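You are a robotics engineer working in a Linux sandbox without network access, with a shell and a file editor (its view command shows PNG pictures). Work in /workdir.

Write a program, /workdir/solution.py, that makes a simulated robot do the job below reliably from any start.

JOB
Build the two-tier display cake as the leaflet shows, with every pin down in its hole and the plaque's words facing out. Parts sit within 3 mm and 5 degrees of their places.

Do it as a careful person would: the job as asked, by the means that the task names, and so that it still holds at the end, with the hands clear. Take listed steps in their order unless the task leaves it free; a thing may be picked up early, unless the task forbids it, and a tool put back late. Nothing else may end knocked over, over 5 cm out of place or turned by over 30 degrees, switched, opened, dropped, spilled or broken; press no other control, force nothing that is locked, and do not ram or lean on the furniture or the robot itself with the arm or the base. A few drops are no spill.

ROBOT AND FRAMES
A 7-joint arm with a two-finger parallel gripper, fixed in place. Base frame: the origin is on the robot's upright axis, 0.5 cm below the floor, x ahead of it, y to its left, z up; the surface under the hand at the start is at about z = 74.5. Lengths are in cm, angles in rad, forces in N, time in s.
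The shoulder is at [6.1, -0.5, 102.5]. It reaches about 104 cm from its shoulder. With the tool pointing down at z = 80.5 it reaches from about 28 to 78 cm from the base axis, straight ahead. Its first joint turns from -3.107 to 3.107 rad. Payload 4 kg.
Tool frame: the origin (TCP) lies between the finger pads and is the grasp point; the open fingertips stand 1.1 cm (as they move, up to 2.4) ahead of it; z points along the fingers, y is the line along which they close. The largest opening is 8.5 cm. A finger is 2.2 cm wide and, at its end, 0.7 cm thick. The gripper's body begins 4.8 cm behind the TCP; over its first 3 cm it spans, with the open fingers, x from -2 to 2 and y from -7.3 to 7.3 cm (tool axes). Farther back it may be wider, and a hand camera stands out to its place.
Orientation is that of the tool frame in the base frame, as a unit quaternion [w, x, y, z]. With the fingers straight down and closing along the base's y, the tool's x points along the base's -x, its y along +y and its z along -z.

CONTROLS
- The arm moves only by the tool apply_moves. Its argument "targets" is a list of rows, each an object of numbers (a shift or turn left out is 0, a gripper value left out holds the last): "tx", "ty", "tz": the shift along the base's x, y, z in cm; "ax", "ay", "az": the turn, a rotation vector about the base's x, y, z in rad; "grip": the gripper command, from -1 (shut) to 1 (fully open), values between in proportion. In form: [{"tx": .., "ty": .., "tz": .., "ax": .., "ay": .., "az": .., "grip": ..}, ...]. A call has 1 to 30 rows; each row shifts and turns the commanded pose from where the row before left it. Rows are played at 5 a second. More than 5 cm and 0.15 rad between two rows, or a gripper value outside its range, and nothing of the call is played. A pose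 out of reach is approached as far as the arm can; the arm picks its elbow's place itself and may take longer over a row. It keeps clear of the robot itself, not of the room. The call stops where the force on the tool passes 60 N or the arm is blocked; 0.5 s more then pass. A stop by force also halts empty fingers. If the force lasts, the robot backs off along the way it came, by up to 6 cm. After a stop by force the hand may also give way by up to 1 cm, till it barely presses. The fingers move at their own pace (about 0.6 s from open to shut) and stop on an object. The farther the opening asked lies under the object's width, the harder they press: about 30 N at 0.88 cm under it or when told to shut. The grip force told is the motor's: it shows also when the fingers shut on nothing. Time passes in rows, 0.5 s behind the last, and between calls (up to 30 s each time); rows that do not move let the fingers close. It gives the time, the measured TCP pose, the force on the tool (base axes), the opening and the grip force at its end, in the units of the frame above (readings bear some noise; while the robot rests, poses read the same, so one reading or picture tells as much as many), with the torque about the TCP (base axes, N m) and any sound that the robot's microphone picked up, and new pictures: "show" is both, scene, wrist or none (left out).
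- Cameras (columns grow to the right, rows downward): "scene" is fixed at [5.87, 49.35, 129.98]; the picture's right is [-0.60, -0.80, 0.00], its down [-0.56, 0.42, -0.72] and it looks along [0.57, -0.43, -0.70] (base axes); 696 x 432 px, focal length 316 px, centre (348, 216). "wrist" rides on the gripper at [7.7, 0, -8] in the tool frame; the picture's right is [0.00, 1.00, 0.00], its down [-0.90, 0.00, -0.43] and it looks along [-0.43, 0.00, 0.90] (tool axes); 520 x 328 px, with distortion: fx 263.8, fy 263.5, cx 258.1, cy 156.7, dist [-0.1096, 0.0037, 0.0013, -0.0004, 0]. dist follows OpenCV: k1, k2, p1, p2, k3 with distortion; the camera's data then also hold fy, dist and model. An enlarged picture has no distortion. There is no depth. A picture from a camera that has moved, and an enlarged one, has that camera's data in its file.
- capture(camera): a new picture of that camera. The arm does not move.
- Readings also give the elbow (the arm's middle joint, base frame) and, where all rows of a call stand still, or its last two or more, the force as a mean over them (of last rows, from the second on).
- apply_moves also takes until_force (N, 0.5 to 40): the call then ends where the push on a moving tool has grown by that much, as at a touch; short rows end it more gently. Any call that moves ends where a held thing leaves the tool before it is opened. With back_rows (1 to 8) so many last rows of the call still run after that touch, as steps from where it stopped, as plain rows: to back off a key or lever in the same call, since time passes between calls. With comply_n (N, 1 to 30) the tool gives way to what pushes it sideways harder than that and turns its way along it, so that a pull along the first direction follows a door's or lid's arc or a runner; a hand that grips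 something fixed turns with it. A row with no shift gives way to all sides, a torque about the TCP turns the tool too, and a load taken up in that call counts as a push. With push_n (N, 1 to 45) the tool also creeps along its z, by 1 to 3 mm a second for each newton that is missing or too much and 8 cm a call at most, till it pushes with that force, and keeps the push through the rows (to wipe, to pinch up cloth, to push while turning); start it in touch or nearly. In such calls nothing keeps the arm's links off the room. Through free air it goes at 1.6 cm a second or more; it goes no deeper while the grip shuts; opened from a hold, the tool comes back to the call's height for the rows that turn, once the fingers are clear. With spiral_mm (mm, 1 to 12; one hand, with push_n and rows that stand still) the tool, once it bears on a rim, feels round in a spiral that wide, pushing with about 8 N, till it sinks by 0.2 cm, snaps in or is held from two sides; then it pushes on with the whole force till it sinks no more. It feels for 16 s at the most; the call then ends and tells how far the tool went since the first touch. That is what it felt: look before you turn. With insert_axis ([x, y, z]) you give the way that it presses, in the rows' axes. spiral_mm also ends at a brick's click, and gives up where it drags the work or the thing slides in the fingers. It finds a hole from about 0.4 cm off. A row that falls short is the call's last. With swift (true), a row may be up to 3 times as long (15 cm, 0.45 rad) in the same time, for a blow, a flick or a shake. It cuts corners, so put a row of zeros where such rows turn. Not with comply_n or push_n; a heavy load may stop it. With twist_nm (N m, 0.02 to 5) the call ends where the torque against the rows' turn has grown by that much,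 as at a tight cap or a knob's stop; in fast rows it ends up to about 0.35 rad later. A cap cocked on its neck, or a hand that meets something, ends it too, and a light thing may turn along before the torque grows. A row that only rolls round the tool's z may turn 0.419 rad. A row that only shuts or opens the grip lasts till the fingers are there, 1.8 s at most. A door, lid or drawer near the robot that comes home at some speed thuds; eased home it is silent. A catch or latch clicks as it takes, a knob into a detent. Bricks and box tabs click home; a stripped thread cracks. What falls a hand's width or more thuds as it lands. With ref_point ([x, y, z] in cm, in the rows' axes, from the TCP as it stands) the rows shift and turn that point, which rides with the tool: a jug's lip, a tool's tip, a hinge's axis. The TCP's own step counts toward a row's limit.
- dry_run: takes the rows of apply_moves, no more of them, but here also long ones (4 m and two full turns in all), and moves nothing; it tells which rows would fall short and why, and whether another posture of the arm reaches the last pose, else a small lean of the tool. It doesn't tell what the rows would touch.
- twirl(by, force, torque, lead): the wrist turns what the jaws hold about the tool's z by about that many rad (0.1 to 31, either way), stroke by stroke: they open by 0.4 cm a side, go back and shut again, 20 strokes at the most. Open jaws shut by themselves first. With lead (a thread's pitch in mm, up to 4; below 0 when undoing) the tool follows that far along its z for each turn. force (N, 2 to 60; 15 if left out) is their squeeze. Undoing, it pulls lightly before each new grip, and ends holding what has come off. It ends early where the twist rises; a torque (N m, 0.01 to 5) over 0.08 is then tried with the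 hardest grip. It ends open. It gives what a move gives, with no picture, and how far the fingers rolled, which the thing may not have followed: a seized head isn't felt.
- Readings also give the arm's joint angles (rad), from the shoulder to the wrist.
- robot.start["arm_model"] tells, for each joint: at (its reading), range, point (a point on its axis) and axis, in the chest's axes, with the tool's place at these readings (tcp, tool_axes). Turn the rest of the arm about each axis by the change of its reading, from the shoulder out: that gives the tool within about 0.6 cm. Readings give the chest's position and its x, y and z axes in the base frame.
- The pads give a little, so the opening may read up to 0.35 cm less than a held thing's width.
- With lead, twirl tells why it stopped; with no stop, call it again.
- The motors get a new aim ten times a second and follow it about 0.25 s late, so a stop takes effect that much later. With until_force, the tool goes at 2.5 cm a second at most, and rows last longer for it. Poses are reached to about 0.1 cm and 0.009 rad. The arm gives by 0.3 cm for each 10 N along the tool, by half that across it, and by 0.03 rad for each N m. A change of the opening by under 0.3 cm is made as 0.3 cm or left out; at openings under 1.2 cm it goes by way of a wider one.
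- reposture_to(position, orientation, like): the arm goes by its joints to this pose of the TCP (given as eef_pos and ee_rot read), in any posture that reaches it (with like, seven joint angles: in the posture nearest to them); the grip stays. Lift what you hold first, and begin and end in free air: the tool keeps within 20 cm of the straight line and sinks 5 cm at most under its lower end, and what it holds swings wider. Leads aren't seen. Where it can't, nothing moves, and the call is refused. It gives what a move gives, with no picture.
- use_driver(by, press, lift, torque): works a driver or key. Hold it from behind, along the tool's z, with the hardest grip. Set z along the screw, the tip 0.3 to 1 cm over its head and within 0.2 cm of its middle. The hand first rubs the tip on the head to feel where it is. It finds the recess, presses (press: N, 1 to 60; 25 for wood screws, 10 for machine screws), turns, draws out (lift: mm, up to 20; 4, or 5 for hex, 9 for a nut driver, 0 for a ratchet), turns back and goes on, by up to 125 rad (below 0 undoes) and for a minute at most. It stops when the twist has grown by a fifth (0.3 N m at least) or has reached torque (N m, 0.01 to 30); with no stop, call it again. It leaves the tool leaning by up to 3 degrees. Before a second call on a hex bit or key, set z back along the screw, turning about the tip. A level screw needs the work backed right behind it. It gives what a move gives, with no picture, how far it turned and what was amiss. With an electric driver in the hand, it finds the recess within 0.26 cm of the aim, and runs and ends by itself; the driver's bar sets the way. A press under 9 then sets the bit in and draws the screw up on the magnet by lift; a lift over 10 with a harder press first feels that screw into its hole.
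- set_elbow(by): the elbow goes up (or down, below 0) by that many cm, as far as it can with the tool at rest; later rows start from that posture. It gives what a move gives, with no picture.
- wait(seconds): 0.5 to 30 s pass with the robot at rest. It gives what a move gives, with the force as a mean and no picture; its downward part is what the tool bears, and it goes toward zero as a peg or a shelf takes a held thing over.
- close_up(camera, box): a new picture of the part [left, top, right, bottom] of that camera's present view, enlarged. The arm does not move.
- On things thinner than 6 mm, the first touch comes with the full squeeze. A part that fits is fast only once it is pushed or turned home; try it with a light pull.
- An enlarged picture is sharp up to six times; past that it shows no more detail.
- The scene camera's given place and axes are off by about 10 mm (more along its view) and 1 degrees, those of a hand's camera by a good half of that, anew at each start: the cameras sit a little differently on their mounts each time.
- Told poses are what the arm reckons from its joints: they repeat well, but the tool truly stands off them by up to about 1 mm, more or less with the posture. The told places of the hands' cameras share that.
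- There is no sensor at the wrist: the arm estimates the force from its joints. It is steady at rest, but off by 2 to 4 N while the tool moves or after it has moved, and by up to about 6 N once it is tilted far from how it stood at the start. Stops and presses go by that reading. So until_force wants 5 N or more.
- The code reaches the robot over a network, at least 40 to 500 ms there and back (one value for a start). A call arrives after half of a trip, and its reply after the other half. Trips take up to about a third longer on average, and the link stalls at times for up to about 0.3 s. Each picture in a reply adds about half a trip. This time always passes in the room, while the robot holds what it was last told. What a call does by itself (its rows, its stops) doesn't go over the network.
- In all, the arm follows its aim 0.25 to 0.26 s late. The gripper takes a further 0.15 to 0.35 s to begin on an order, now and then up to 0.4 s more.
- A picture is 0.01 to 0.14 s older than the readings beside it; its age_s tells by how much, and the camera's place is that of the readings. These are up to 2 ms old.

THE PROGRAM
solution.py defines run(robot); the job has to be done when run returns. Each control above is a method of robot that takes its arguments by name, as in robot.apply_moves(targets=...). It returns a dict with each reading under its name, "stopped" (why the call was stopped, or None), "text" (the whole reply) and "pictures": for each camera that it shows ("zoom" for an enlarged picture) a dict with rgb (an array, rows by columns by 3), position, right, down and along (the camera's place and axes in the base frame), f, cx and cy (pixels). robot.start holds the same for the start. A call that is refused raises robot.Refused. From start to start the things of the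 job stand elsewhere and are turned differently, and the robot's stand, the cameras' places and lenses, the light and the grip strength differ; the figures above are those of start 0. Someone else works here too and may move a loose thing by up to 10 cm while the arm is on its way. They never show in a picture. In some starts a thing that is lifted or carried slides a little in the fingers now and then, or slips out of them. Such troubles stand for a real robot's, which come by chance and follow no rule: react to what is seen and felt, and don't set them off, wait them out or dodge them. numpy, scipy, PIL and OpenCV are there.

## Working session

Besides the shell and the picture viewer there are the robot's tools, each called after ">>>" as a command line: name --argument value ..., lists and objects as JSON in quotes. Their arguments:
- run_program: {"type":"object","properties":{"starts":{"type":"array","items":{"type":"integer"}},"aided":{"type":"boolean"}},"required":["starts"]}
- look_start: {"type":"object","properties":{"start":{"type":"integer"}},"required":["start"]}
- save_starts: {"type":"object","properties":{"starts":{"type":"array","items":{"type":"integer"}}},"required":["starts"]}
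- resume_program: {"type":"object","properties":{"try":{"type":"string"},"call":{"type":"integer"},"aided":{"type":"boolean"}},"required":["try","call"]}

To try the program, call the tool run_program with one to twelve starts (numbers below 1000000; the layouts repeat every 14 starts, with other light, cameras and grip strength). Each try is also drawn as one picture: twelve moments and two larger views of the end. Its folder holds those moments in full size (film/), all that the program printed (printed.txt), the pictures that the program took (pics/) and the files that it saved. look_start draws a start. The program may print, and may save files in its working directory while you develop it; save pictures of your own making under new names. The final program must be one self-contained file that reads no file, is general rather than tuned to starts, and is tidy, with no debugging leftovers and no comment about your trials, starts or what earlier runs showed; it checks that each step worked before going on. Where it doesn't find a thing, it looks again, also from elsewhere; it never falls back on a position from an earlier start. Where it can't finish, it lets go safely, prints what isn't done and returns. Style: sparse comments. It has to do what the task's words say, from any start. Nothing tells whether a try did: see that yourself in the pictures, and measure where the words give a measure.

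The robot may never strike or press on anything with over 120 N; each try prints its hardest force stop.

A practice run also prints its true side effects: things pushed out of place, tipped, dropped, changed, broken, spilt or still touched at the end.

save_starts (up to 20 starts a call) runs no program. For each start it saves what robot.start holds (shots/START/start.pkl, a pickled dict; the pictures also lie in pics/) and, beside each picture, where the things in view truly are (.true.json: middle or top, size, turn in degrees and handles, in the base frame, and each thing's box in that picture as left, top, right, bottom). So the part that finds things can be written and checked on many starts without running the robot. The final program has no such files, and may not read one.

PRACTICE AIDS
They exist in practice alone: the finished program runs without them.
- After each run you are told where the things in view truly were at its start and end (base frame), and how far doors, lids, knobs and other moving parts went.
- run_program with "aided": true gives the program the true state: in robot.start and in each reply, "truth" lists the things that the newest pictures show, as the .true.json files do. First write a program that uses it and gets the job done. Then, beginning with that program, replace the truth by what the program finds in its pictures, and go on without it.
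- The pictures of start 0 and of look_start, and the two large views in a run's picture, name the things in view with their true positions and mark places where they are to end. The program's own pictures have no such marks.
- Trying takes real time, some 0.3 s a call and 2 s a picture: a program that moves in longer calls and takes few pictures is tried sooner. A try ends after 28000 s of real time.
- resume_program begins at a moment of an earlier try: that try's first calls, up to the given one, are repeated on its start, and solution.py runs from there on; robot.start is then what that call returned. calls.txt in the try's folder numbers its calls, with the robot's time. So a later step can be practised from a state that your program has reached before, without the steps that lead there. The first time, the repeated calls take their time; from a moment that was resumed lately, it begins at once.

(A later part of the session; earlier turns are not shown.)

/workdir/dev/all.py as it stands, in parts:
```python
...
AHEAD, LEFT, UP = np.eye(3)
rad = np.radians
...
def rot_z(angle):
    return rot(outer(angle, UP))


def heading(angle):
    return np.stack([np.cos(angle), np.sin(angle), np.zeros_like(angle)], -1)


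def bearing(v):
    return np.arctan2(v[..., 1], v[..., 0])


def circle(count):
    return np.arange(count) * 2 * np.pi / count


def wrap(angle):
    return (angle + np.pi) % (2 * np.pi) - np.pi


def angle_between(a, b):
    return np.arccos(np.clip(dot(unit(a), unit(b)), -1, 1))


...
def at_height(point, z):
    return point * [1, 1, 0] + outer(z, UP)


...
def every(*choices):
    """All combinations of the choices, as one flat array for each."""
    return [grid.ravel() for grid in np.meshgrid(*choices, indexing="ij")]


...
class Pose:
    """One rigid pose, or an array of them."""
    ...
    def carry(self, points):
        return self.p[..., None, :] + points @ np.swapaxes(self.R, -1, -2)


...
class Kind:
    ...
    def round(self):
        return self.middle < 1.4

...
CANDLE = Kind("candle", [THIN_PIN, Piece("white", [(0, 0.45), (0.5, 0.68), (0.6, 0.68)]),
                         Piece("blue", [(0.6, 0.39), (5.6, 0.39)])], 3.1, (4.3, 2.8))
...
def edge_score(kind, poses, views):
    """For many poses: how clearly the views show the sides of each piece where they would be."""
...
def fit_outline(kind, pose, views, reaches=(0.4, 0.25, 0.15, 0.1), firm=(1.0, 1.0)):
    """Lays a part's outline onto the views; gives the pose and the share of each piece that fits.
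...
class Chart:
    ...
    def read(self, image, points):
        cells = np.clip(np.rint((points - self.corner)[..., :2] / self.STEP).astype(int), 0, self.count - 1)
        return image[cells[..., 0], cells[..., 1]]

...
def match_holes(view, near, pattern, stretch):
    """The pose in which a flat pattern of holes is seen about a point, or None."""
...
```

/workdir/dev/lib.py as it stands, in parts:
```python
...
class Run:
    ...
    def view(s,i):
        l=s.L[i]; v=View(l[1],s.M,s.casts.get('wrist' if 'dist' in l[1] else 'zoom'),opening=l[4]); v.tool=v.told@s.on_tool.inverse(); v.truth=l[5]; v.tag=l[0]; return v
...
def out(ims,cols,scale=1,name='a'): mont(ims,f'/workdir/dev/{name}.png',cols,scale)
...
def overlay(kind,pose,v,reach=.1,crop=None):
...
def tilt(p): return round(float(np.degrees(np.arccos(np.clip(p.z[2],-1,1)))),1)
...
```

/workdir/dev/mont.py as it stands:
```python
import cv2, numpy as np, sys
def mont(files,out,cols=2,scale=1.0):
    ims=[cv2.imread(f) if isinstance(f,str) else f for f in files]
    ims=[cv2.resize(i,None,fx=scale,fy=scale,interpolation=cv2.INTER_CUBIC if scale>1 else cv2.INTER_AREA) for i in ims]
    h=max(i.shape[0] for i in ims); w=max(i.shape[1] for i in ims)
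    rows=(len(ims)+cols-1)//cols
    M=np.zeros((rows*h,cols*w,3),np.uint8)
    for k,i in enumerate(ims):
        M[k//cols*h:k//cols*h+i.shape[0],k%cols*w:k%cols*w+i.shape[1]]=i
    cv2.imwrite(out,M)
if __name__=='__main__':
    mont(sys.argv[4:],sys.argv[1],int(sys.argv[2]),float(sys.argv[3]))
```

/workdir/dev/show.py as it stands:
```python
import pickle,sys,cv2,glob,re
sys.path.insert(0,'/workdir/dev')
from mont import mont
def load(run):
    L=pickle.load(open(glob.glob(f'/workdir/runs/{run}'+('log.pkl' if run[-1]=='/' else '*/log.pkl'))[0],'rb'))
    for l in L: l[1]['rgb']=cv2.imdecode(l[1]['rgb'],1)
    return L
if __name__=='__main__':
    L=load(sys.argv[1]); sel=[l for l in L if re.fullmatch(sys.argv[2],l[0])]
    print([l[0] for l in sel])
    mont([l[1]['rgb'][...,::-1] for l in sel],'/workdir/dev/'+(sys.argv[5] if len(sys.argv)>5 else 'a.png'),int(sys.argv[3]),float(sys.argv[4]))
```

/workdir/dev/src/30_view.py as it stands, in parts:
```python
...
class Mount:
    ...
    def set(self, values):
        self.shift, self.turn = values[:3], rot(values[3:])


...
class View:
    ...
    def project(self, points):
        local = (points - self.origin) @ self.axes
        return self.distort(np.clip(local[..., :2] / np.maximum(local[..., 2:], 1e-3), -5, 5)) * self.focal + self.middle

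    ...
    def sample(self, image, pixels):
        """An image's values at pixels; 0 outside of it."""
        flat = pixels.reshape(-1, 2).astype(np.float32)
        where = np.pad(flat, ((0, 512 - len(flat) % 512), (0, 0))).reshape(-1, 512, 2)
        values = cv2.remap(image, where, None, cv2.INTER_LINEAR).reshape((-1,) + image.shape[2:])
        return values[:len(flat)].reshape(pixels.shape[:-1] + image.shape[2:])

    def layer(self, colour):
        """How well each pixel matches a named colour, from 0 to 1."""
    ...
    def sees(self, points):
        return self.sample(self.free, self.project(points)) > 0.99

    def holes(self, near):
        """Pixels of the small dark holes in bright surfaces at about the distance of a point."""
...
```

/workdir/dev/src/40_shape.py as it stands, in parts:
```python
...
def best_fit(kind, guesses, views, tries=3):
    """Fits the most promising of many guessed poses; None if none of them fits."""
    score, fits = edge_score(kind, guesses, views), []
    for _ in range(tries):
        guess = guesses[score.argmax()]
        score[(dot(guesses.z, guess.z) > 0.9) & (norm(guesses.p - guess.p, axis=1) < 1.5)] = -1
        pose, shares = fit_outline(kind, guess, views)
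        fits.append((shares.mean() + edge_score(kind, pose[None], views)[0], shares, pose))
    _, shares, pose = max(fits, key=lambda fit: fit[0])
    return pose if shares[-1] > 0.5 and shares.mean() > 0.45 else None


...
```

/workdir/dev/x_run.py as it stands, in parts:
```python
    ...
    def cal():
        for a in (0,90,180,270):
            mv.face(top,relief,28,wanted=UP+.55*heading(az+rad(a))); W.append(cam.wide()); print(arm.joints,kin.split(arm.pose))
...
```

```bash
cd /workdir && cat dev/src/50_chart.py dev/src/60_move.py dev/src/70_cake.py dev/src/72_find.py
```

```text
# ---------------------------------------------------------------- maps

class Chart:
    """A square grid seen from above."""
    STEP = 0.25

    def __init__(self, middle, half):
        self.count = int(2 * half / self.STEP) + 1
        self.corner = at_height(middle - half, 0)
        self.points = self.point(np.indices((self.count, self.count)).transpose(1, 2, 0))

    def point(self, cells):
        return self.corner + self.STEP * (cells @ np.eye(2, 3))

    def read(self, image, points):
        cells = np.clip(np.rint((points - self.corner)[..., :2] / self.STEP).astype(int), 0, self.count - 1)
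        return image[cells[..., 0], cells[..., 1]]

    def window(self, middle, radius):
        low, high = (np.maximum((middle - self.corner + r) / self.STEP, 0).astype(int) for r in (-radius, radius))
        return np.s_[low[0]:high[0] + 2, low[1]:high[1] + 2]

    def evidence(self, views, colour, z, cake=None):
        """A colour layer on the level z, as a mean over the views that see each cell."""
        points = at_height(self.points, z)
        total, seen = np.zeros((2, self.count, self.count), np.float32)
        for view in views:
            pixels = view.project(points)
            weight = view.sample(view.free, pixels)
            if cake is not None:
                share = np.maximum(cake[2] - points[..., 2:], 0) / (view.origin[2] - points[..., 2:])
                weight *= (share[..., 0] == 0) | (flat_distance(points + share * (view.origin - points), cake) > 9.4)
            total += weight * view.sample(view.layer(colour), pixels)
            seen += weight
        return np.where(seen > 0.5, total / np.maximum(seen, 0.5), np.float32(colour == "light"))

    def ring(self, inner, outer_radius):
        reach = int(outer_radius / self.STEP)
        radius = self.STEP * np.hypot(*np.mgrid[-reach:reach + 1, -reach:reach + 1])
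        return ((radius >= inner) & (radius <= outer_radius)).astype(np.uint8)

    def ring_mean(self, image, inner, outer_radius):
        ring = self.ring(inner, outer_radius)
        return cv2.filter2D(image, -1, ring / ring.sum())

    def peaks(self, score, least, apart, most=12):
        """The best places of a score, as (score, point)."""
        score, found = score.copy(), []
        while score.max() > least and len(found) < most:
            found.append((score.max(), self.points.reshape(-1, 3)[score.argmax()]))
            window = self.window(found[-1][1], apart)
            score[window] *= flat_distance(self.points[window], found[-1][1]) > apart
        return found


@lru_cache(maxsize=None)
def hand_points(opening, coarse):
    spacings = (1.5, 3.0, 3.8) if coarse else (0.6, 1.5, 2.0)
    fingers, linkage, body = (np.vstack([box_points(box, spacing) for box in boxes])
                              for boxes, spacing in zip(hand_boxes(opening), spacings))
    wrist = (abs(body[:, :2]).max(1) == 3.8)
    body[wrist, :2] = 3.9 * unit(body[wrist, :2])
    return fingers, np.r_[linkage, body]


class Relief:
    """The height of everything in the way, widened by three margins."""

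    def __init__(self, chart, heights):
        self.chart = chart
        self.tight, self.near, self.far = (cv2.dilate(heights.astype(np.float32), chart.ring(0, margin))
                                           for margin in (0.25, 0.8, 2.5))

    def gap(self, heights, points):
        return (points[..., 2] - self.chart.read(heights, points)).min(-1)

    def crowding(self, tool, opening):
        """0 where the hand has ample room, more where it is close to things, infinite where it hits them."""
        fingers, rest = (tool.carry(points) for points in hand_points(round(opening, 1), False))
        hits = (self.gap(self.tight, fingers) < 0.13) | (self.gap(self.near, rest) < 0.6)
        close = ramp(self.gap(self.near, fingers), 0.1, -0.3) + ramp(self.gap(self.far, rest), 2.0, -1.0)
        return np.where(hits, np.inf, close)

    def roomy(self, tool, opening, load=np.empty((0, 3)), margin=2.0):
        points = np.vstack(hand_points(round(opening, 1), True) + (load,))
        return self.gap(self.far if margin > 1 else self.near, tool.carry(points)) > margin

    def in_sight(self, point, eyes):
        line_of_sight = point + unit(eyes - point)[..., None, :] * np.arange(3.5, 20)[:, None]
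        return self.gap(self.near, line_of_sight) > 0.5


# ---------------------------------------------------------------- moving and looking

class Mover:
    """Takes the hand through free air."""

    def __init__(self, arm, camera, kinematics):
        self.arm, self.camera, self.kin = arm, camera, kinematics

    def route(self, goal, relief, load):
        """A low path to the goal within the working range and clear of all things, or None."""
        kin = self.kin
        ends = kin.split(self.arm.pose), kin.split(goal)
        least = min(kin.slack(self.arm.pose), kin.slack(goal), 0) - 0.04

        def free(a, b, margin):
            poses = kin.arc(a, b, 2)
            return kin.slack(poses).min() > least and relief.roomy(poses, self.arm.opening, load, margin).all()

        def ways_up(end, height):
            for upright, inward in product((1, 0.6, 0), (0, 4, -5, 10, -12, 20)):
                via = np.r_[end[0], end[1] - inward, max(end[2], height), upright * end[3:5], end[5]]
                if free(via, via, 2.0) and (free(end, via, 0.3) or upright == 1 and inward == 0):
                    yield via

        if free(*ends, 2.0):
            return list(kin.arc(*ends))
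        for height in min(ends[0][2], ends[1][2]) + np.arange(3, 45, 3):
            for first, second in product(*(islice(ways_up(end, height), 0, 12, 3) for end in ends)):
                if free(first, second, 2.0):
                    return [*kin.arc(ends[0], first), *kin.arc(first, second), *kin.arc(second, ends[1])]
        return None

    def travel(self, goal, relief, load=np.empty((0, 3))):
        arm, kin = self.arm, self.kin
        path = self.route(goal, relief, load)
        if path is None:
            raise Setback("no free way for the hand")
        if kin.follow(arm.joints, path) is None or (abs(arm.joints[2]) > 0.9 and not len(load)):
            arm.raise_elbow()
        if kin.follow(arm.joints, path) is None:
            self.untwist(goal, relief, load)
            path = self.route(goal, relief, load)
        if not (path and arm.play(path)):
            raise Setback(f"the arm stopped on its way ({arm.stopped})")

    def untwist(self, goal, relief, load=np.empty((0, 3))):
        """Goes by the joints, high above everything, to a tidy posture on the goal's side."""
        kin = self.kin
        here, there = (kin.join([azimuth, 54, relief.far.min() + 36, 0, 0, twist])
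                       for azimuth, *_, twist in (kin.split(self.arm.pose), kin.split(goal)))
        self.arm.play(self.route(here, relief, load) or line(self.arm.pose, here))
        if self.arm.pose.p[2] < here.p[2] - 6:
            raise Setback("the arm cannot get clear of the table")
        self.arm.reposture(there, kin.tidy_joints(there))

    def viewpoint(self, point, relief, distance, wanted=None, unlike=()):
        """A tool pose that shows a point, from a wanted side or from another side than earlier views."""
        kin, on_tool = self.kin, self.camera.on_tool
        lean, side, twist, pan = every(rad([0, 14, 28, 42]), circle(8), rad(np.arange(-150, 151, 25)), [-0.3, 0, 0.3])
        turn = rot_z(bearing(point - kin.shoulder)) @ rot(lean[:, None] * heading(side)) @ rot_z(twist) @ TOOL_DOWN
        toward = -dot(turn, (unit(outer(pan, AHEAD) + [0, -0.08, 1]) @ on_tool.R.T)[:, None])
        tools = Pose(point + distance * toward - turn @ on_tool.p, turn)
        slack = kin.slack(tools)
        cost = (0.4 * lean + 0.25 * norm(rotvec(turn @ self.arm.pose.R.T), axis=-1) + 0.3 * ramp(slack, 0.4, 0)
                + 0.3 * abs(pan) + 2.0 * ~relief.in_sight(point, point + toward))
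        if wanted is None:
            cost += 2 * np.maximum(angle_between(toward, UP) - rad(32), 0)
        else:
            cost += 4 * angle_between(toward, wanted)
        for view in unlike:
            cost += 5 * np.maximum(rad(42) - angle_between(toward, view.origin - point), 0)
        for extra in (0, 5, 10, 18):
            backed = tools.shifted(extra * toward)
            best = [k for k in np.argsort(cost + 99 * (kin.slack(backed) < 0.08))[:150] if cost[k] < cost.min() + 1 + extra / 3]
            good = (kin.slack(backed[best]) >= 0.08) & relief.roomy(backed[best], self.arm.opening)
            if good.any():
                return backed[best[good.argmax()]]
        raise Setback("no place to look from")

    def face(self, point, relief, distance, **options):
        self.travel(self.viewpoint(point, relief, distance, **options), relief)


# ---------------------------------------------------------------- the large cake

CAKE_HEIGHT = 7.8
FRUIT_HOLES = 7.1 * heading(circle(9))
PILLAR_HOLES = 3.6 * heading(circle(3) + rad(60))
TOP_HOLES = np.r_[FRUIT_HOLES, PILLAR_HOLES]


def find_board(views, chart, table):
    """The middle of the cake's top, by its gold board, or None."""
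    gold = chart.evidence(views, "gold", table + 0.4)
    cream = (ramp(chart.evidence(views, "light", table + CAKE_HEIGHT), 0.85, 1.1)
             * (1 - chart.evidence(views, "gold", table + CAKE_HEIGHT)))
    rim = chart.ring_mean(gold, 10.2, 11.9) - chart.ring_mean(gold, 12.1, 13.8)
    found = chart.peaks(rim * ramp(chart.ring_mean(cream, 0, 8), 0.1, 0.4), 0.2, 25, 1)
    return at_height(found[0][1], table + CAKE_HEIGHT) if found else None


def pair_holes(view, pixels, places, reach):
    """Indices of the places that have a seen hole within reach, and the pixels of these holes."""
    if not len(pixels) or not len(places):
        return np.zeros(0, int), np.zeros((0, 2))
    off = norm(view.on_level(pixels, places[:, 2:]) - places[:, None], axis=-1)
    matched = np.flatnonzero(off.min(1) < reach)
    return matched, pixels[off.argmin(1)[matched]]


def match_holes(view, near, pattern, stretch):
    """The pose in which a flat pattern of holes is seen about a point, or None."""
    points = view.on_level(view.holes(near), near[2])
    seen = points[flat_distance(points, near) < norm(pattern[0]) + 4] @ [1, 1j, 0]
    model = pattern @ [1, 1j, 0]
    i, j, k = every(range(len(seen)), range(len(seen)), range(3))
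    if len(seen) < 0.66 * len(model):
        return None
    turn = (seen[j] - seen[i]) / (model[k + 3] - model[k])
    middle = seen[i] - turn * model[k]
    off = abs((middle[:, None] + turn[:, None] * model)[..., None] - seen).min(-1)
    score = ramp(off, 0.8, 0.1).mean(1) * (abs(abs(turn) - 1) < stretch)
    best = score.argmax()
    if score[best] < 0.6:
        return None
    return Pose(np.array([middle[best].real, middle[best].imag, near[2]]), rot_z(np.angle(turn[best])))


def calibrate(views, mount, top):
    """Fits the camera's mount and the bare cake's pose to its twelve holes; None if they disagree."""
    found = [(view, pose) for view in views if (pose := match_holes(view, top, TOP_HOLES, 0.15))]
    if len(found) < 4:
        return None
    yaw = np.angle(sum(np.exp(3j * bearing(pose.x)) for _, pose in found)) / 3
    pairs = [(view, *pair_holes(view, view.holes(top), Pose(pose.p, rot_z(yaw)).carry(TOP_HOLES), 1.3))
             for view, pose in found]

    def misses(values):
        mount.set(values[:6])
        places = Pose(values[6:9], rot_z(values[9])).carry(TOP_HOLES)
        return np.concatenate([(view.project(places[index]) - pixels).ravel() for view, index, pixels in pairs]
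                              + [values[:3] / 2, values[3:6] / 0.04])

    fit = least_squares(misses, np.r_[np.zeros(6), top, yaw], loss="soft_l1")
    if np.percentile(abs(fit.fun), 92) > 1.5:
        return None
    places = Pose(fit.x[6:9], rot_z(fit.x[9])).carry(TOP_HOLES)
    pairs = [(view, *pair_holes(view, view.holes(top), places, 0.6)) for view in views]
    values = least_squares(misses, fit.x, loss="soft_l1", f_scale=0.5).x
    mount.set(values[:6])
    return Pose(values[6:9], rot_z(values[9]))


# ---------------------------------------------------------------- the other things

LEAFLET_WIDTH, LEAFLET_HEIGHT, LEAFLET_SLOPE = 42.0, 26.5, rad(60)
LEAFLET_PLAN = [-10.05, 5.3]  # where its round picture of the cake from above is printed
RACK_HEIGHT = 2.0


def find_leaflet(views, table, cake):
    """The middle of the leaflet's foot (x points behind it), from features seen twice; or None."""
    sift, points = cv2.SIFT_create(), [np.empty((0, 3))]
    features = [(view, *sift.detectAndCompute(np.clip(view.layer("light") * 160, 0, 255).astype(np.uint8),
                                              view.free.astype(np.uint8))) for view in views]
    for (a, keys_a, text_a), (b, keys_b, text_b) in combinations([f for f in features if len(f[1]) > 2], 2):
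        matches = [m for m, other in cv2.BFMatcher().knnMatch(text_a, text_b, k=2) if m.distance < 0.8 * other.distance]
        if matches:
            rays = np.array([a.ray(np.array([keys_a[m.queryIdx].pt for m in matches])),
                             b.ray(np.array([keys_b[m.trainIdx].pt for m in matches]))])
            met, miss = meeting_points([a.origin, b.origin], rays)
            points.append(met[(miss < 0.12) & (dot(*rays) < 0.98) & (abs(met[:, 2] - table - 14) < 13)])
    points = np.vstack(points)
    points = points[(flat_distance(points, cake) > 12.5) & (flat_distance(points, cake) < 80)]
    behind = heading(circle(720))
    feet = behind @ points.T - (points[:, 2] - table) / np.tan(LEAFLET_SLOPE)
    votes = np.array([np.convolve(np.histogram(row, 1000, (-150, 150))[0], [1, 2, 1], "same") for row in feet])
    way, step = np.unravel_index(votes.argmax(), votes.shape)
    on_sheet = abs(feet[way] - (step * 0.3 - 149.85)) < 0.4
    if on_sheet.sum() < 25:
        return None
    sheet = Pose(np.median(points[on_sheet], 0), rot_z(circle(720)[way]))
    foot = at_height(sheet.p + sheet.x * (np.median(feet[way][on_sheet]) - sheet.p @ sheet.x), table)
    feet = foot + outer(np.arange(-20, 20, 0.2), sheet.y)
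    upward = np.cos(LEAFLET_SLOPE) * sheet.x + np.sin(LEAFLET_SLOPE) * UP

    def printed(radius):
        ring = feet[:, None] + (LEAFLET_PLAN + radius * heading(circle(24))[:, :2]) @ [sheet.y, upward]
        return sum(view.sample(view.free * (1 - view.layer("white")), view.project(ring)).sum(1) for view in views)

    return Pose(feet[np.argmax(printed(3.1) - printed(4.0))], sheet.R)


def squared_off(patch, outline):
    """The rectangle that most of a patch's outline follows, or the patch itself if there is none."""
    def sides(way):
        spread = outline @ way
        counts = np.convolve(np.bincount(np.rint(spread - spread.min()).astype(int)), [1, 2, 1], "same")
        half = len(counts) // 2
        ends = [counts[:half].argmax(), half + counts[half:].argmax()]
        return counts[ends].sum(), outer(spread.min() + ends, way)

    (_, a), (_, b) = max(((sides(heading(angle)[:2]), sides(heading(angle + np.pi / 2)[:2]))
                          for angle in rad(np.arange(90))), key=lambda pair: pair[0][0] + pair[1][0])
    corners = np.array([a[0] + b[0], a[0] + b[1], a[1] + b[1], a[1] + b[0]])
    square = cv2.fillConvexPoly(np.zeros_like(patch), np.rint(corners).astype(np.int32), 1)
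    return square if (square & patch).sum() > 0.9 * patch.sum() else patch


class Finder:
    """Finds the loose things in a set of views; each finder gives (score, point), best first."""

    def __init__(self, views, chart, cake, leaflet):
        self.views, self.chart, self.cake, self.table = views, chart, cake, cake[2] - CAKE_HEIGHT
        self.from_cake = flat_distance(chart.points, cake)
        self.bare = self.seen("bare", 0)
        if leaflet is not None:
            local = leaflet.inverse().carry(chart.points)
            self.bare *= (local[..., 0] < 0) | (abs(local[..., 1]) > LEAFLET_WIDTH / 2 + local[..., 0] / 3)
        self.on_table = np.maximum(ramp(chart.ring_mean(self.bare, 0, 7), 0.15, 0.3), self.from_cake < 14)
        self.racks, self.stands = self.find_racks()
        self.on_table[chart.ring_mean(self.racks.astype(np.float32), 0, 4) > 0.01] = 1
        self.ground = np.select([self.from_cake < 9.1, self.from_cake < 12, self.racks], [CAKE_HEIGHT, 0.4, RACK_HEIGHT])

    def seen(self, colour, *heights):
        """The cells that show a colour on all of the heights above the table."""
        return np.min([self.chart.evidence(self.views, colour, self.table + z, self.cake) for z in heights], 0)

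    def best(self, score, least, apart, height):
        height = np.broadcast_to(height, score.shape)
        return [(value, at_height(point, self.table + self.chart.read(height, point)))
                for value, point in self.chart.peaks(score * self.on_table, least, apart)]

    def spot(self, image, radius, inner, outer_radius):
        return self.chart.ring_mean(image, 0, radius) - self.chart.ring_mean(image, inner, outer_radius)

    def find_racks(self):
        chart = self.chart
        wood = ((self.seen("wood", 0.1, RACK_HEIGHT - 0.3) > 0.45) & (self.from_cake > 12.3)).astype(np.uint8)
        wood = cv2.morphologyEx(wood, cv2.MORPH_CLOSE, chart.ring(0, 0.8))
        wood = cv2.morphologyEx(wood, cv2.MORPH_OPEN, chart.ring(0, 1.6))
        covered, stands = np.zeros_like(wood), []
        for outline in cv2.findContours(wood, cv2.RETR_EXTERNAL, cv2.CHAIN_APPROX_NONE)[0]:
            area, rim = cv2.contourArea(outline) * chart.STEP ** 2, chart.point(outline[:, 0, ::-1])
            if 18 < area < 900 and chart.read(self.on_table, rim).mean() > 0.7:
                covered |= squared_off(cv2.drawContours(np.zeros_like(wood), [outline], 0, 1, -1), outline[:, 0])
                if area < 70:
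                    stands.append(rim.mean(0))
        return covered > 0, stands

    def fruit(self, colour):
        return self.best(self.spot(self.seen(colour, self.ground + 1.35), 1.2, 1.6, 2.1), 0.25, 2.3, self.ground + 1.35)

    def small_cakes(self):
        return self.best(self.spot(self.seen("pink", 3.0, 5.8), 4.7, 5.5, 7), 0.25, 11, 5.9)

    def standing_plaques(self):
        red = self.spot(self.seen("red", 3.2, 5.0), 3.5, 4.5, 6)
        return ([(1.0, at_height(stand, self.table + 3.9)) for stand in self.stands]
                + self.best(red * (self.chart.ring_mean(self.racks.astype(np.float32), 0, 3) > 0.1), 0.02, 8, 3.9))

    def lying_plaques(self):
        red = cv2.morphologyEx(self.seen("red", self.ground + 0.4), cv2.MORPH_CLOSE, self.chart.ring(0, 1.2))
        return self.best(self.spot(red, 3.2, 4.2, 5), 0.3, 8, self.ground + 0.2) + self.white_things(1.2, 0.2)

    def standing_pillars(self):
        light = np.minimum(self.seen("light", 6.2), 1.3)
        rim = np.min([np.roll(light, np.rint(3 * heading(angle)[:2]).astype(int), (0, 1)) for angle in circle(8)], 0)
        plain = self.chart.ring_mean(self.seen("plain", 6.2), 1, 2) > 0.45
        return self.best((rim - self.chart.ring_mean(light, 0, 0.3)) * plain * (self.from_cake > 10), 0.15, 1.9, 6.2)

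    def white_things(self, radius, height):
        light = self.seen("light", self.ground + height)
        narrow, wide = (cv2.morphologyEx(light, cv2.MORPH_OPEN, self.chart.ring(0, r)) for r in (radius, 2.6))
        return self.best(self.chart.ring_mean(narrow - wide, 0, 2.2) * (self.seen("plain", self.ground + height) > 0.6),
                         0.05, 4, self.ground + height)

    def standing_candles(self):
        return self.best(self.chart.ring_mean(self.seen("blue", 3.3, 5.2, 7.2), 0, 0.3), 0.25, 2.5, 5.1)

    def lying_candles(self):
        return self.best(self.chart.ring_mean(self.seen("blue", self.ground + 0.5) ** 3, 0, 2.4), 0.04, 4, self.ground + 0.5)
```

```bash
cd /workdir && cat dev/x_dev.py dev/x_run.py dev/lib.py dev/t1.py dev/build.sh; ls runs | head -80
```

```text
import pickle, time, sys, traceback
LOG=[]
np.set_printoptions(precision=2,suppress=True,linewidth=200)
class Spy:
    def __init__(s,robot):
        s.r=robot; s.start=robot.start; s.Refused=robot.Refused; s.n=0; s.opening=robot.start['gripper_width']; s.truth=robot.start.get('truth'); s.t=0
        for k,p in robot.start['pictures'].items(): s.keep('start_'+k,p)
    def keep(s,tag,p):
        q=dict(p); q['rgb']=cv2.imencode('.png',p['rgb'])[1]; LOG.append((tag,q,s.n,None,s.opening,s.truth))
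    def __getattr__(s,name):
        def f(**k):
            r=getattr(s.r,name)(**k); s.n+=1; s.opening=r.get('gripper_width',s.opening); s.t=r.get('t',s.t); s.last=r
            if r.get('stopped'): print('   STOP call',s.n,r['stopped'],r.get('eef_pos'),r.get('ft_force'))
            for p in (r.get('pictures') or {}).values():
                s.truth=r.get('truth'); s.keep('/'.join(x.name for x in traceback.extract_stack()[-4:-1]),p); p['index']=len(LOG)-1
            return r
        return f
def xsave(): pickle.dump(LOG,open('log.pkl','wb'))
def run(robot):
    sys.stdout=open('out.txt','w'); robot=Spy(robot)
    try: main(robot)
    except Exception: traceback.print_exc(file=sys.stdout)
    xsave(); sys.stdout.flush()
def main(robot):
    arm=Arm(robot); cam=Camera(robot,arm); kin=Kinematics(robot.start); mv=Mover(arm,cam,kin)
    chart=Chart(np.array([30.,0,0]),100); table=74.5
    top=find_board([View(robot.start['pictures']['scene'],Mount())],chart,table)
    relief=Relief(chart,np.full((chart.count,)*2,table+16))
    here=kin.split(arm.pose); az=bearing(top-kin.shoulder)
    arm.slide(arm.pose.shifted(UP*max(0,109-here[2])),4)
    P=kin.join([here[0],52,109,0,0,0]); arm.reposture(P,kin.tidy_joints(P)); print(arm.joints)
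    t=time.time(); V=[]
    def sv(r,lean,offs):
        for o in offs:
            mv.travel(kin.join([az+rad(o),r,table+30,0,-rad(lean),0]),relief); V.append(cam.wide()); print(arm.joints)
    offs=np.array([-58,-30,-2,26,54])*1.0
    if here[0]>az: offs=offs[::-1]
    sv(50,24,offs); sv(60,42,offs[::-1])
    top=find_board(V,Chart(top,25),table); print(top,time.time()-t)
    W=[]
    def cal():
        for a in (0,90,180,270):
            mv.face(top,relief,28,wanted=UP+.55*heading(az+rad(a))); W.append(cam.wide()); print(arm.joints,kin.split(arm.pose))
    cal(); cam.learn_colours(W,top)
    cake=calibrate(W+V,cam.mount,top); print(cake.p,np.degrees(bearing(cake.x)),time.time()-t)
    T={t['name']:t for l in LOG for t in l[5]}; print(T['large display cake'])
    np.save('cal.npy',np.r_[cam.mount.shift,rotvec(cam.mount.turn),cake.p,bearing(cake.x),cam.casts['wrist'],cam.casts['zoom'],cam.on_tool.p,rotvec(cam.on_tool.R)])
    small=np.array(T['small display cake']['centre']) if 'small display cake' in T else None
    # leaflet
    mv.travel(kin.join([az,60,table+30,0,-rad(42),0]),relief); cam.close(top+heading(az)*22+UP*2,25)
    if small is not None:
        table=cake.p[2]-7.8
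        mv.face(small+UP,relief,24,wanted=UP); cam.close(small,7)
import sys,glob,time,os; sys.path.insert(0,'/workdir/dev')
from show import load
from mont import mont
exec(compile(''.join(open(f).read() for f in sorted(glob.glob('/workdir/dev/src/*.py'))),'/workdir/dev/all.py','exec'))
open('/workdir/dev/all.py','w').write(''.join(open(f).read() for f in sorted(glob.glob('/workdir/dev/src/*.py'))))
np.set_printoptions(precision=2,suppress=True,linewidth=200)
class Run:
    def __init__(s,name):
        s.dir=glob.glob(f'/workdir/runs/{name}')[0]; s.L=load(os.path.basename(s.dir)+'/'); s.M=Mount(); s.casts={}
        s.on_tool=Pose(np.array([7.75,0,-8.12]),rot([-.348,-.349,1.542]))
        if os.path.exists(s.dir+'/cal.npy'):
            x=np.load(s.dir+'/cal.npy'); s.M.set(x[:6]); s.cake=Pose(x[6:9],rot_z(x[9])); s.table=x[8]-7.8; s.casts={'wrist':x[10:13],'zoom':x[13:16]}; s.on_tool=Pose(x[16:19],rot(x[19:22]))
    def view(s,i):
        l=s.L[i]; v=View(l[1],s.M,s.casts.get('wrist' if 'dist' in l[1] else 'zoom'),opening=l[4]); v.tool=v.told@s.on_tool.inverse(); v.truth=l[5]; v.tag=l[0]; return v
def bgr(v): return np.ascontiguousarray(v.picture['rgb'][...,::-1])
def mark(im,px,c=(255,0,255),r=2):
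    for p in np.reshape(px,(-1,2)): cv2.circle(im,(int(p[0]*16),int(p[1]*16)),int(r*16),c,-1 if r<3 else 1,cv2.LINE_AA,4)
    return im
def out(ims,cols,scale=1,name='a'): mont(ims,f'/workdir/dev/{name}.png',cols,scale)
if os.path.exists('/workdir/dev/a.png'): os.remove('/workdir/dev/a.png')
def overlay(kind,pose,v,reach=.1,crop=None):
    im=bgr(v)
    if pose is not None:
        P,N,num,E,w=find_edges(kind,pose,v,reach); mark(im,v.project(pose.carry(P)),(255,0,255),1.2); mark(im,E[w>.5],(0,255,255),.8)
    if crop and pose is not None:
        c=v.project(kind.centre(pose)); k=crop/2/(kind.reach*1.15*v.scale(kind.centre(pose)))
        im=cv2.warpAffine(im,np.array([[k,0,crop/2-k*c[0]],[0,k,crop/2-k*c[1]]]),(crop,crop))
    elif crop: im=cv2.resize(im[:,96:424],(crop,crop))
    return im
def tilt(p): return round(float(np.degrees(np.arccos(np.clip(p.z[2],-1,1)))),1)
def learn(make,x0,cases,rounds=4,sig=.3):
    """cases: list of [pose, views]; fits shape parameters by tangent planes"""
    x=np.array(x0,float)
    for it in range(rounds):
        kind=make(x); obs=[]
        for ci,c in enumerate(cases):
            for v in c[1]:
                P,N,num,E,w=find_edges(kind,c[0],v,.22 if it<2 else .12); T=N@[[0,1],[-1,0]]
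                n=unit(np.cross(v.ray(E-T),v.ray(E+T))); n*=np.sign(dot(n,v.ray(E+N)-v.ray(E)))[:,None]; obs.append((ci,v.origin,n,num,w))
        nx=len(x); nc=len(cases)
        def res(z):
            k=make(z[:nx]); o=[]; D=z[nx:nx+6*nc].reshape(-1,6); S=z[nx+6*nc:].reshape(-1,3)
            for (ci,O,n,num,w),s in zip(obs,S):
                p=Pose(cases[ci][0].p+D[ci,:3],rot(D[ci,3:])@cases[ci][0].R)
                for j,pc in enumerate(k.pieces): o.append(((p.carry(pc.points)-O+s)@n[num==j].T).max(0)*w[num==j])
            return np.concatenate(o+[(z[:nx]-x0)*.03/sig,D.ravel()*.03,S.ravel()*1.5])
        r=least_squares(res,np.r_[x,np.zeros(6*nc+3*len(obs))],loss='cauchy',f_scale=.03,diff_step=None,max_nfev=15); x=r.x[:nx]; D=r.x[nx:nx+6*nc].reshape(-1,6)
        for c,d in zip(cases,D): c[0]=Pose(c[0].p+d[:3],rot(d[3:])@c[0].R)
    print(x.round(3).tolist(),np.median(abs(r.fun)).round(4),[(c[0].p,tilt(c[0])) for c in cases]); return make(x)
from lib import *
r=Run('010_start14'); x=np.load('dev/cal14.npy'); r.M.set(x[:6]); zt=x[8]-7.8
V=[r.view(i) for i in (9,10)]; x,y=every(np.arange(-1,1,.15),np.arange(-1,1,.15))
p=best_fit(CANDLE,Pose(np.c_[x+43.2,y+1.2,0*x+zt+2]),V); print(p.p-UP*zt,tilt(p))
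def cand(x): return Kind('c',[Piece('white',[(0,.45),(x[0],x[1]),(x[0]+.1,x[1])]),Piece('blue',[(x[0]+.1,x[2]),(x[3],x[2]),(x[4],x[5])])],3.1,())
C=[[Pose(at_height(p.p,zt+2)),V]]; k=learn(cand,[.5,.68,.39,5.3,5.6,.2],C); ims=[overlay(k,C[0][0],v,crop=320) for v in V]
V=[r.view(i) for i in (1,2,3)]; p,q=fit_outline(PLAQUE,Pose(np.array([61.18,-14.2,zt+2.4]),rot_z(rad(-174.6))),V); print(p.p-UP*zt,tilt(p),q); ims+=[overlay(PLAQUE,p,v,crop=320) for v in V[1:]]
for s,yaw in ((28,-171),(35,-221),(39,-76),(34,35)):
    r=Run(f'013_start{s}'); a=bearing(r.cake.x); a+=np.round((rad(yaw)-a)/rad(120))*rad(120); c=Pose(at_height(r.cake.p,r.table),rot_z(a))
    V=[r.view(i) for i in range(2,16)]; V=[v for v in V if (v.origin-c.p)@c.x>7 and v.sees((c.p+11*c.x)[None])[0]]
    U,W=np.meshgrid(np.arange(-3.2,3.2,.02),np.arange(9.4,12.6,.02)); best=[]
    for z in np.arange(.8,2.2,.1):
        G=c.carry(np.stack([W,U,0*U+z],-1)); I=np.array([v.sample(v.layer('light'),v.project(G)) for v in V]); best.append((I[:,55:100,55:265].std(0).mean(),z,I.mean(0)))
    _,z,I=min(best,key=lambda b:b[0]); I=best[8][2]; pr=I[:,80:240].mean(1); print(s,len(V),round(z,2),9.4+.02*(45+pr[45:110].argmin()),pr[40:115:5]); ims.append(cv2.cvtColor(np.clip(I*190,0,255).astype(np.uint8),8))
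out(ims,4)
#!/bin/bash
# build.sh [extra files]  -> solution.py
cd /workdir; cat dev/src/*.py "$@" > solution.py; python3 -m py_compile solution.py && wc -l solution.py
002_start11
003_start0
005_start0
006_start3
007_start3
008_start14
008_start15
008_start16
008_start17
008_start18
008_start19
008_start20
009_start14
009_start15
010_start14
011_start14
012_start28
013_start28
013_start29
013_start30
013_start31
013_start32
013_start33
013_start34
013_start35
013_start36
013_start37
013_start38
013_start39
014_start40
014_start41
```

View /workdir/start0/pics/000_scene.png

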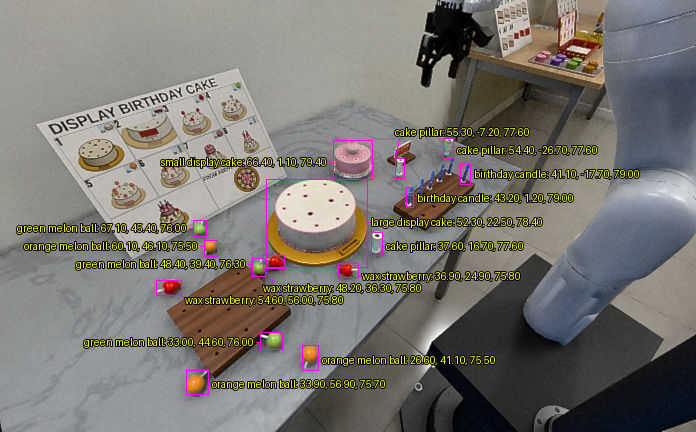

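```bash
cd /workdir && cat > dev/t2.py <<'E'
from lib import *
r=Run('010_start14'); x=np.load('dev/cal14.npy'); r.M.set(x[:6]); zt=x[8]-7.8
V=[r.view(i) for i in (9,10)]; x,y=every(np.arange(-1,1,.15),np.arange(-1,1,.15))
G=Pose(np.c_[x+43.2,y+1.2,0*x+zt+2]); s=edge_score(CANDLE,G,V); g=G[s.argmax()]; print(g.p,s.max())
p,q=fit_outline(CANDLE,g,V); print(p.p,tilt(p),q)
ims=[overlay(CANDLE,p,v,crop=480) for v in V]
ims+=[cv2.resize(cv2.cvtColor((v.layer('blue')*255).astype(np.uint8),8),(480,303)) for v in V]
ims=[cv2.copyMakeBorder(i,0,480-i.shape[0],0,0,0) for i in ims]
out(ims,4,.8)
E
python3 dev/t2.py
```

```text
[43.25  1.25 76.75] 0.6244226
[43.19  1.28 77.  ] 0.6 [0.12 0.49 0.67]
```

View /workdir/dev/a.png

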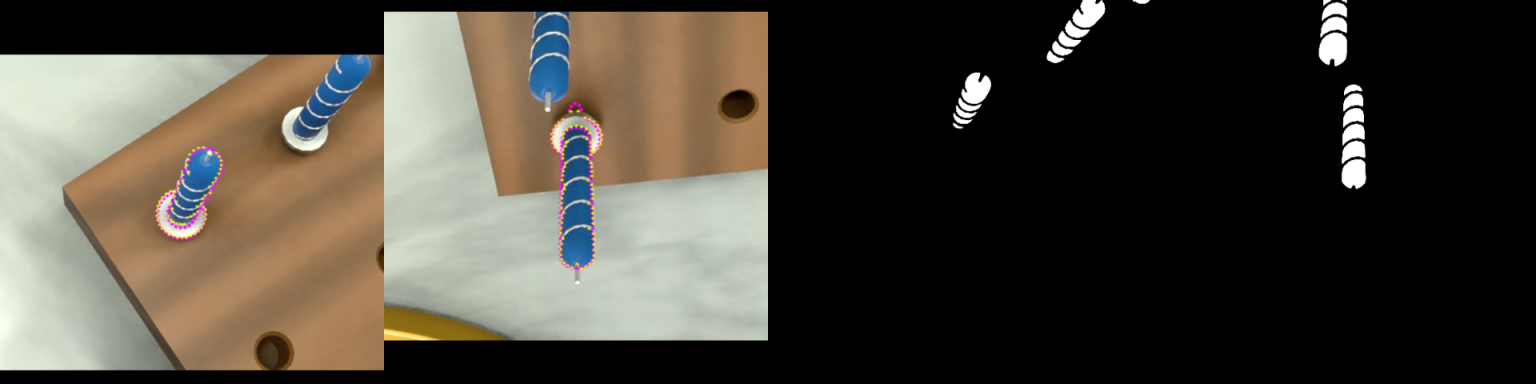

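```bash
cd /workdir && python3 - <<'E'
import re
p='dev/src/40_shape.py'; s=open(p).read()
s=s.replace("return pose if shares[-1] > 0.5 and shares.mean() > 0.45 else None","return pose if shares[1:].mean() > 0.5 else None")
open(p,'w').write(s)
E
python3 dev/t1.py
```

```text
[43.19  1.28  2.26] 0.6
[0.391, 0.695, 0.344, 5.258, 5.471, 0.396] 0.0109 [(array([43.2 ,  1.25, 77.11]), 0.3)]
[ 61.28 -14.26   2.06] 1.4 [0.01 0.81]
28 1 0.8 10.6 [1.16 1.18 1.06 0.83 0.7  0.83 1.01 1.03 0.94 0.92 1.04 1.15 1.15 1.11 1.08]
35 3 0.8 10.52 [0.92 0.83 0.7  0.6  0.63 0.74 0.83 0.87 0.88 0.89 0.89 0.87 0.86 0.9  0.94]
39 4 2.1 10.620000000000001 [0.68 0.7  0.66 0.6  0.55 0.57 0.61 0.64 0.64 0.67 0.72 0.76 0.76 0.76 0.77]
34 1 0.8 11.08 [0.95 1.06 1.13 1.01 0.86 0.87 0.93 0.86 0.66 0.59 0.8  1.06 1.17 1.12 1.01]
```

View /workdir/dev/a.png

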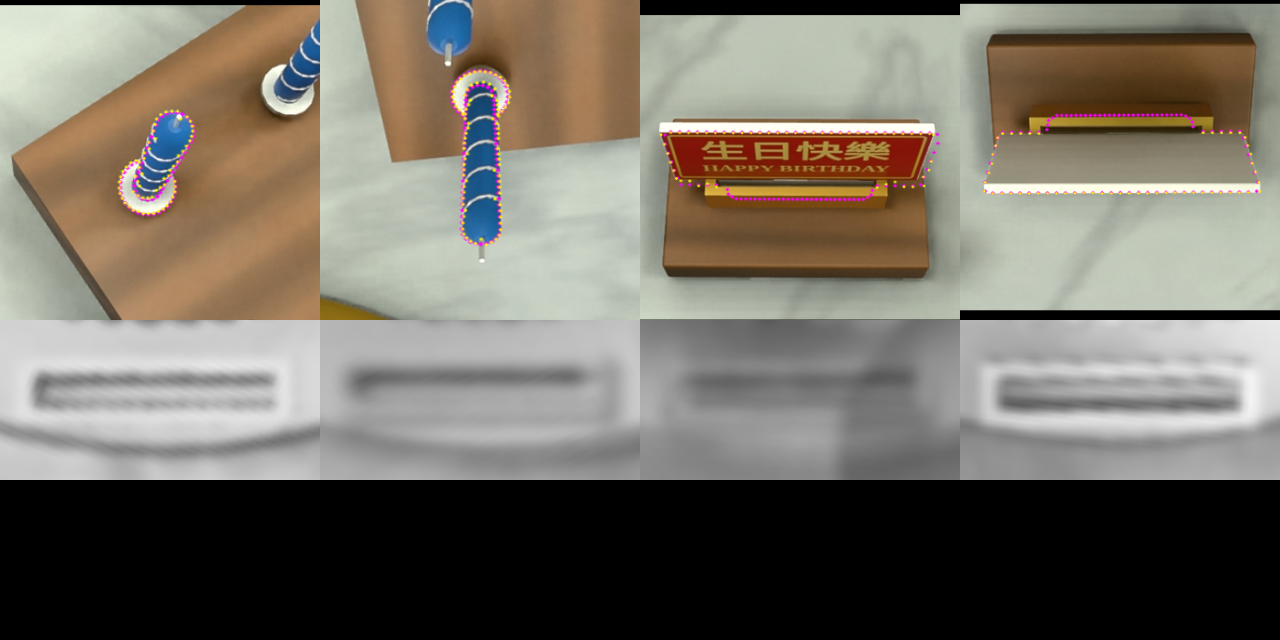

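```bash
cd /workdir
cat > dev/t2.py <<'E'
from lib import *
SLOT=np.array([10.85,0,1.6-7.8]); CH=at_height(3.7*heading(circle(6)+rad(30)),0)
def slot_score(views,cake):
    slot=cake@Pose(SLOT); 
    along=np.arange(-1.8,1.9,.3)
    vs=[v for v in views if v.sees(slot.carry(np.array([[0,3,0],[0,-3,0.]]))).all()]
    v=min(vs,key=lambda v:angle_between(v.origin-slot.p,UP+.15*slot.x))
    def light(xs,ys): return v.sample(v.rgb[...,0],v.project(slot.carry(np.stack(every(xs,ys,[0]),-1)))).mean()
    inside=light([-.2,0,.2],along); 
    return 1-inside/min(light([-.6],along),light([.6],along),light([-.2,0,.2],[-2.8,2.8]))
ims=[]
for d in sorted(glob.glob('runs/01[34]_start*')):
    if not os.path.exists(d+'/cal.npy'): continue
    r=Run(os.path.basename(d)); V=[r.view(i) for i in range(2,16)]
    T={t['name']:t for l in r.L for t in l[5]}; t=T['large display cake']
    S=[slot_score(V,r.cake@Pose(R=rot_z(a))) for a in circle(3)]; k=np.argmax(S)
    print(d[-7:],np.round(S,2),np.degrees(wrap(bearing(r.cake.x)+circle(3)[k]+np.pi/2)).round(1),{k:v for k,v in t.items() if k in('turn','yaw','turn_deg','yaw_deg')},end=' ')
    if len(r.L)>18:
        v=r.view(18); t=T['small display cake']; c=at_height(np.array(t['centre']),r.table+5.9); p=match_holes(v,c,CH,.06); print(len(v.holes(c)),p and ((p.p-c),round(np.degrees(bearing(p.x))%60,1)),end='')
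    print()
print(t)
E
python3 dev/t2.py
```

```text
start28 [-0.02 -0.01  0.17] -81.4 {'yaw': -81.0} 7 (array([-0.04, -0.08,  0.  ]), np.float64(6.9))
start29 [-0.    0.05 -0.01] -125.8 {'yaw': -126.0} 7 (array([ 0.09, -0.03,  0.  ]), np.float64(51.7))
start31 [-0.02 -0.01  0.1 ] -86.8 {'yaw': -87.0} 7 (array([ 0.05, -0.13,  0.  ]), np.float64(2.7))
start32 [-0.01 -0.01  0.07] -57.0 {'yaw': -57.0} 7 (array([ 0.01, -0.  ,  0.  ]), np.float64(56.2))
start33 [-0.   -0.05  0.12] -54.8 {'yaw': -55.0} 7 (array([ 0.05, -0.07,  0.  ]), np.float64(19.0))
start34 [ 0.16 -0.05 -0.09] 125.2 {'yaw': 125.0} 7 (array([-0.14, -0.02,  0.  ]), np.float64(24.9))
start35 [-0.02  0.09 -0.  ] -131.4 {'yaw': -131.0} 7 (array([-0.02,  0.02,  0.  ]), np.float64(20.9))
start36 [-0.04 -0.01  0.17] -37.5 {'yaw': -38.0} 6 (array([ 0.02, -0.01,  0.  ]), np.float64(1.8))
start37 [-0.   -0.05  0.12] -86.7 {'yaw': -87.0} 7 (array([ 0.09, -0.09,  0.  ]), np.float64(4.0))
start38 [-0.01  0.13 -0.  ] -97.5 {'yaw': -98.0} 7 (array([-0.02,  0.01,  0.  ]), np.float64(24.5))
start39 [-0.01 -0.01  0.25] 13.7 {'yaw': 14.0} 7 (array([ 0.  , -0.02,  0.  ]), np.float64(5.9))
start40 [-0.  -0.   0.1] -53.0 {'yaw': -53.0} 4 (array([ 0.02, -0.07,  0.  ]), np.float64(27.3))
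start41 [-0.01 -0.05  0.12] -78.0 {'yaw': -78.0} 7 (array([-0.02,  0.01,  0.  ]), np.float64(47.0))
{'name': 'small display cake', 'centre': [64.3, -1.2, 78.6], 'size': [11.6, 11.6, 9.8], 'yaw': -163.0, 'tilt': 0, 'foot_top_z': [73.7, 83.5]}
```

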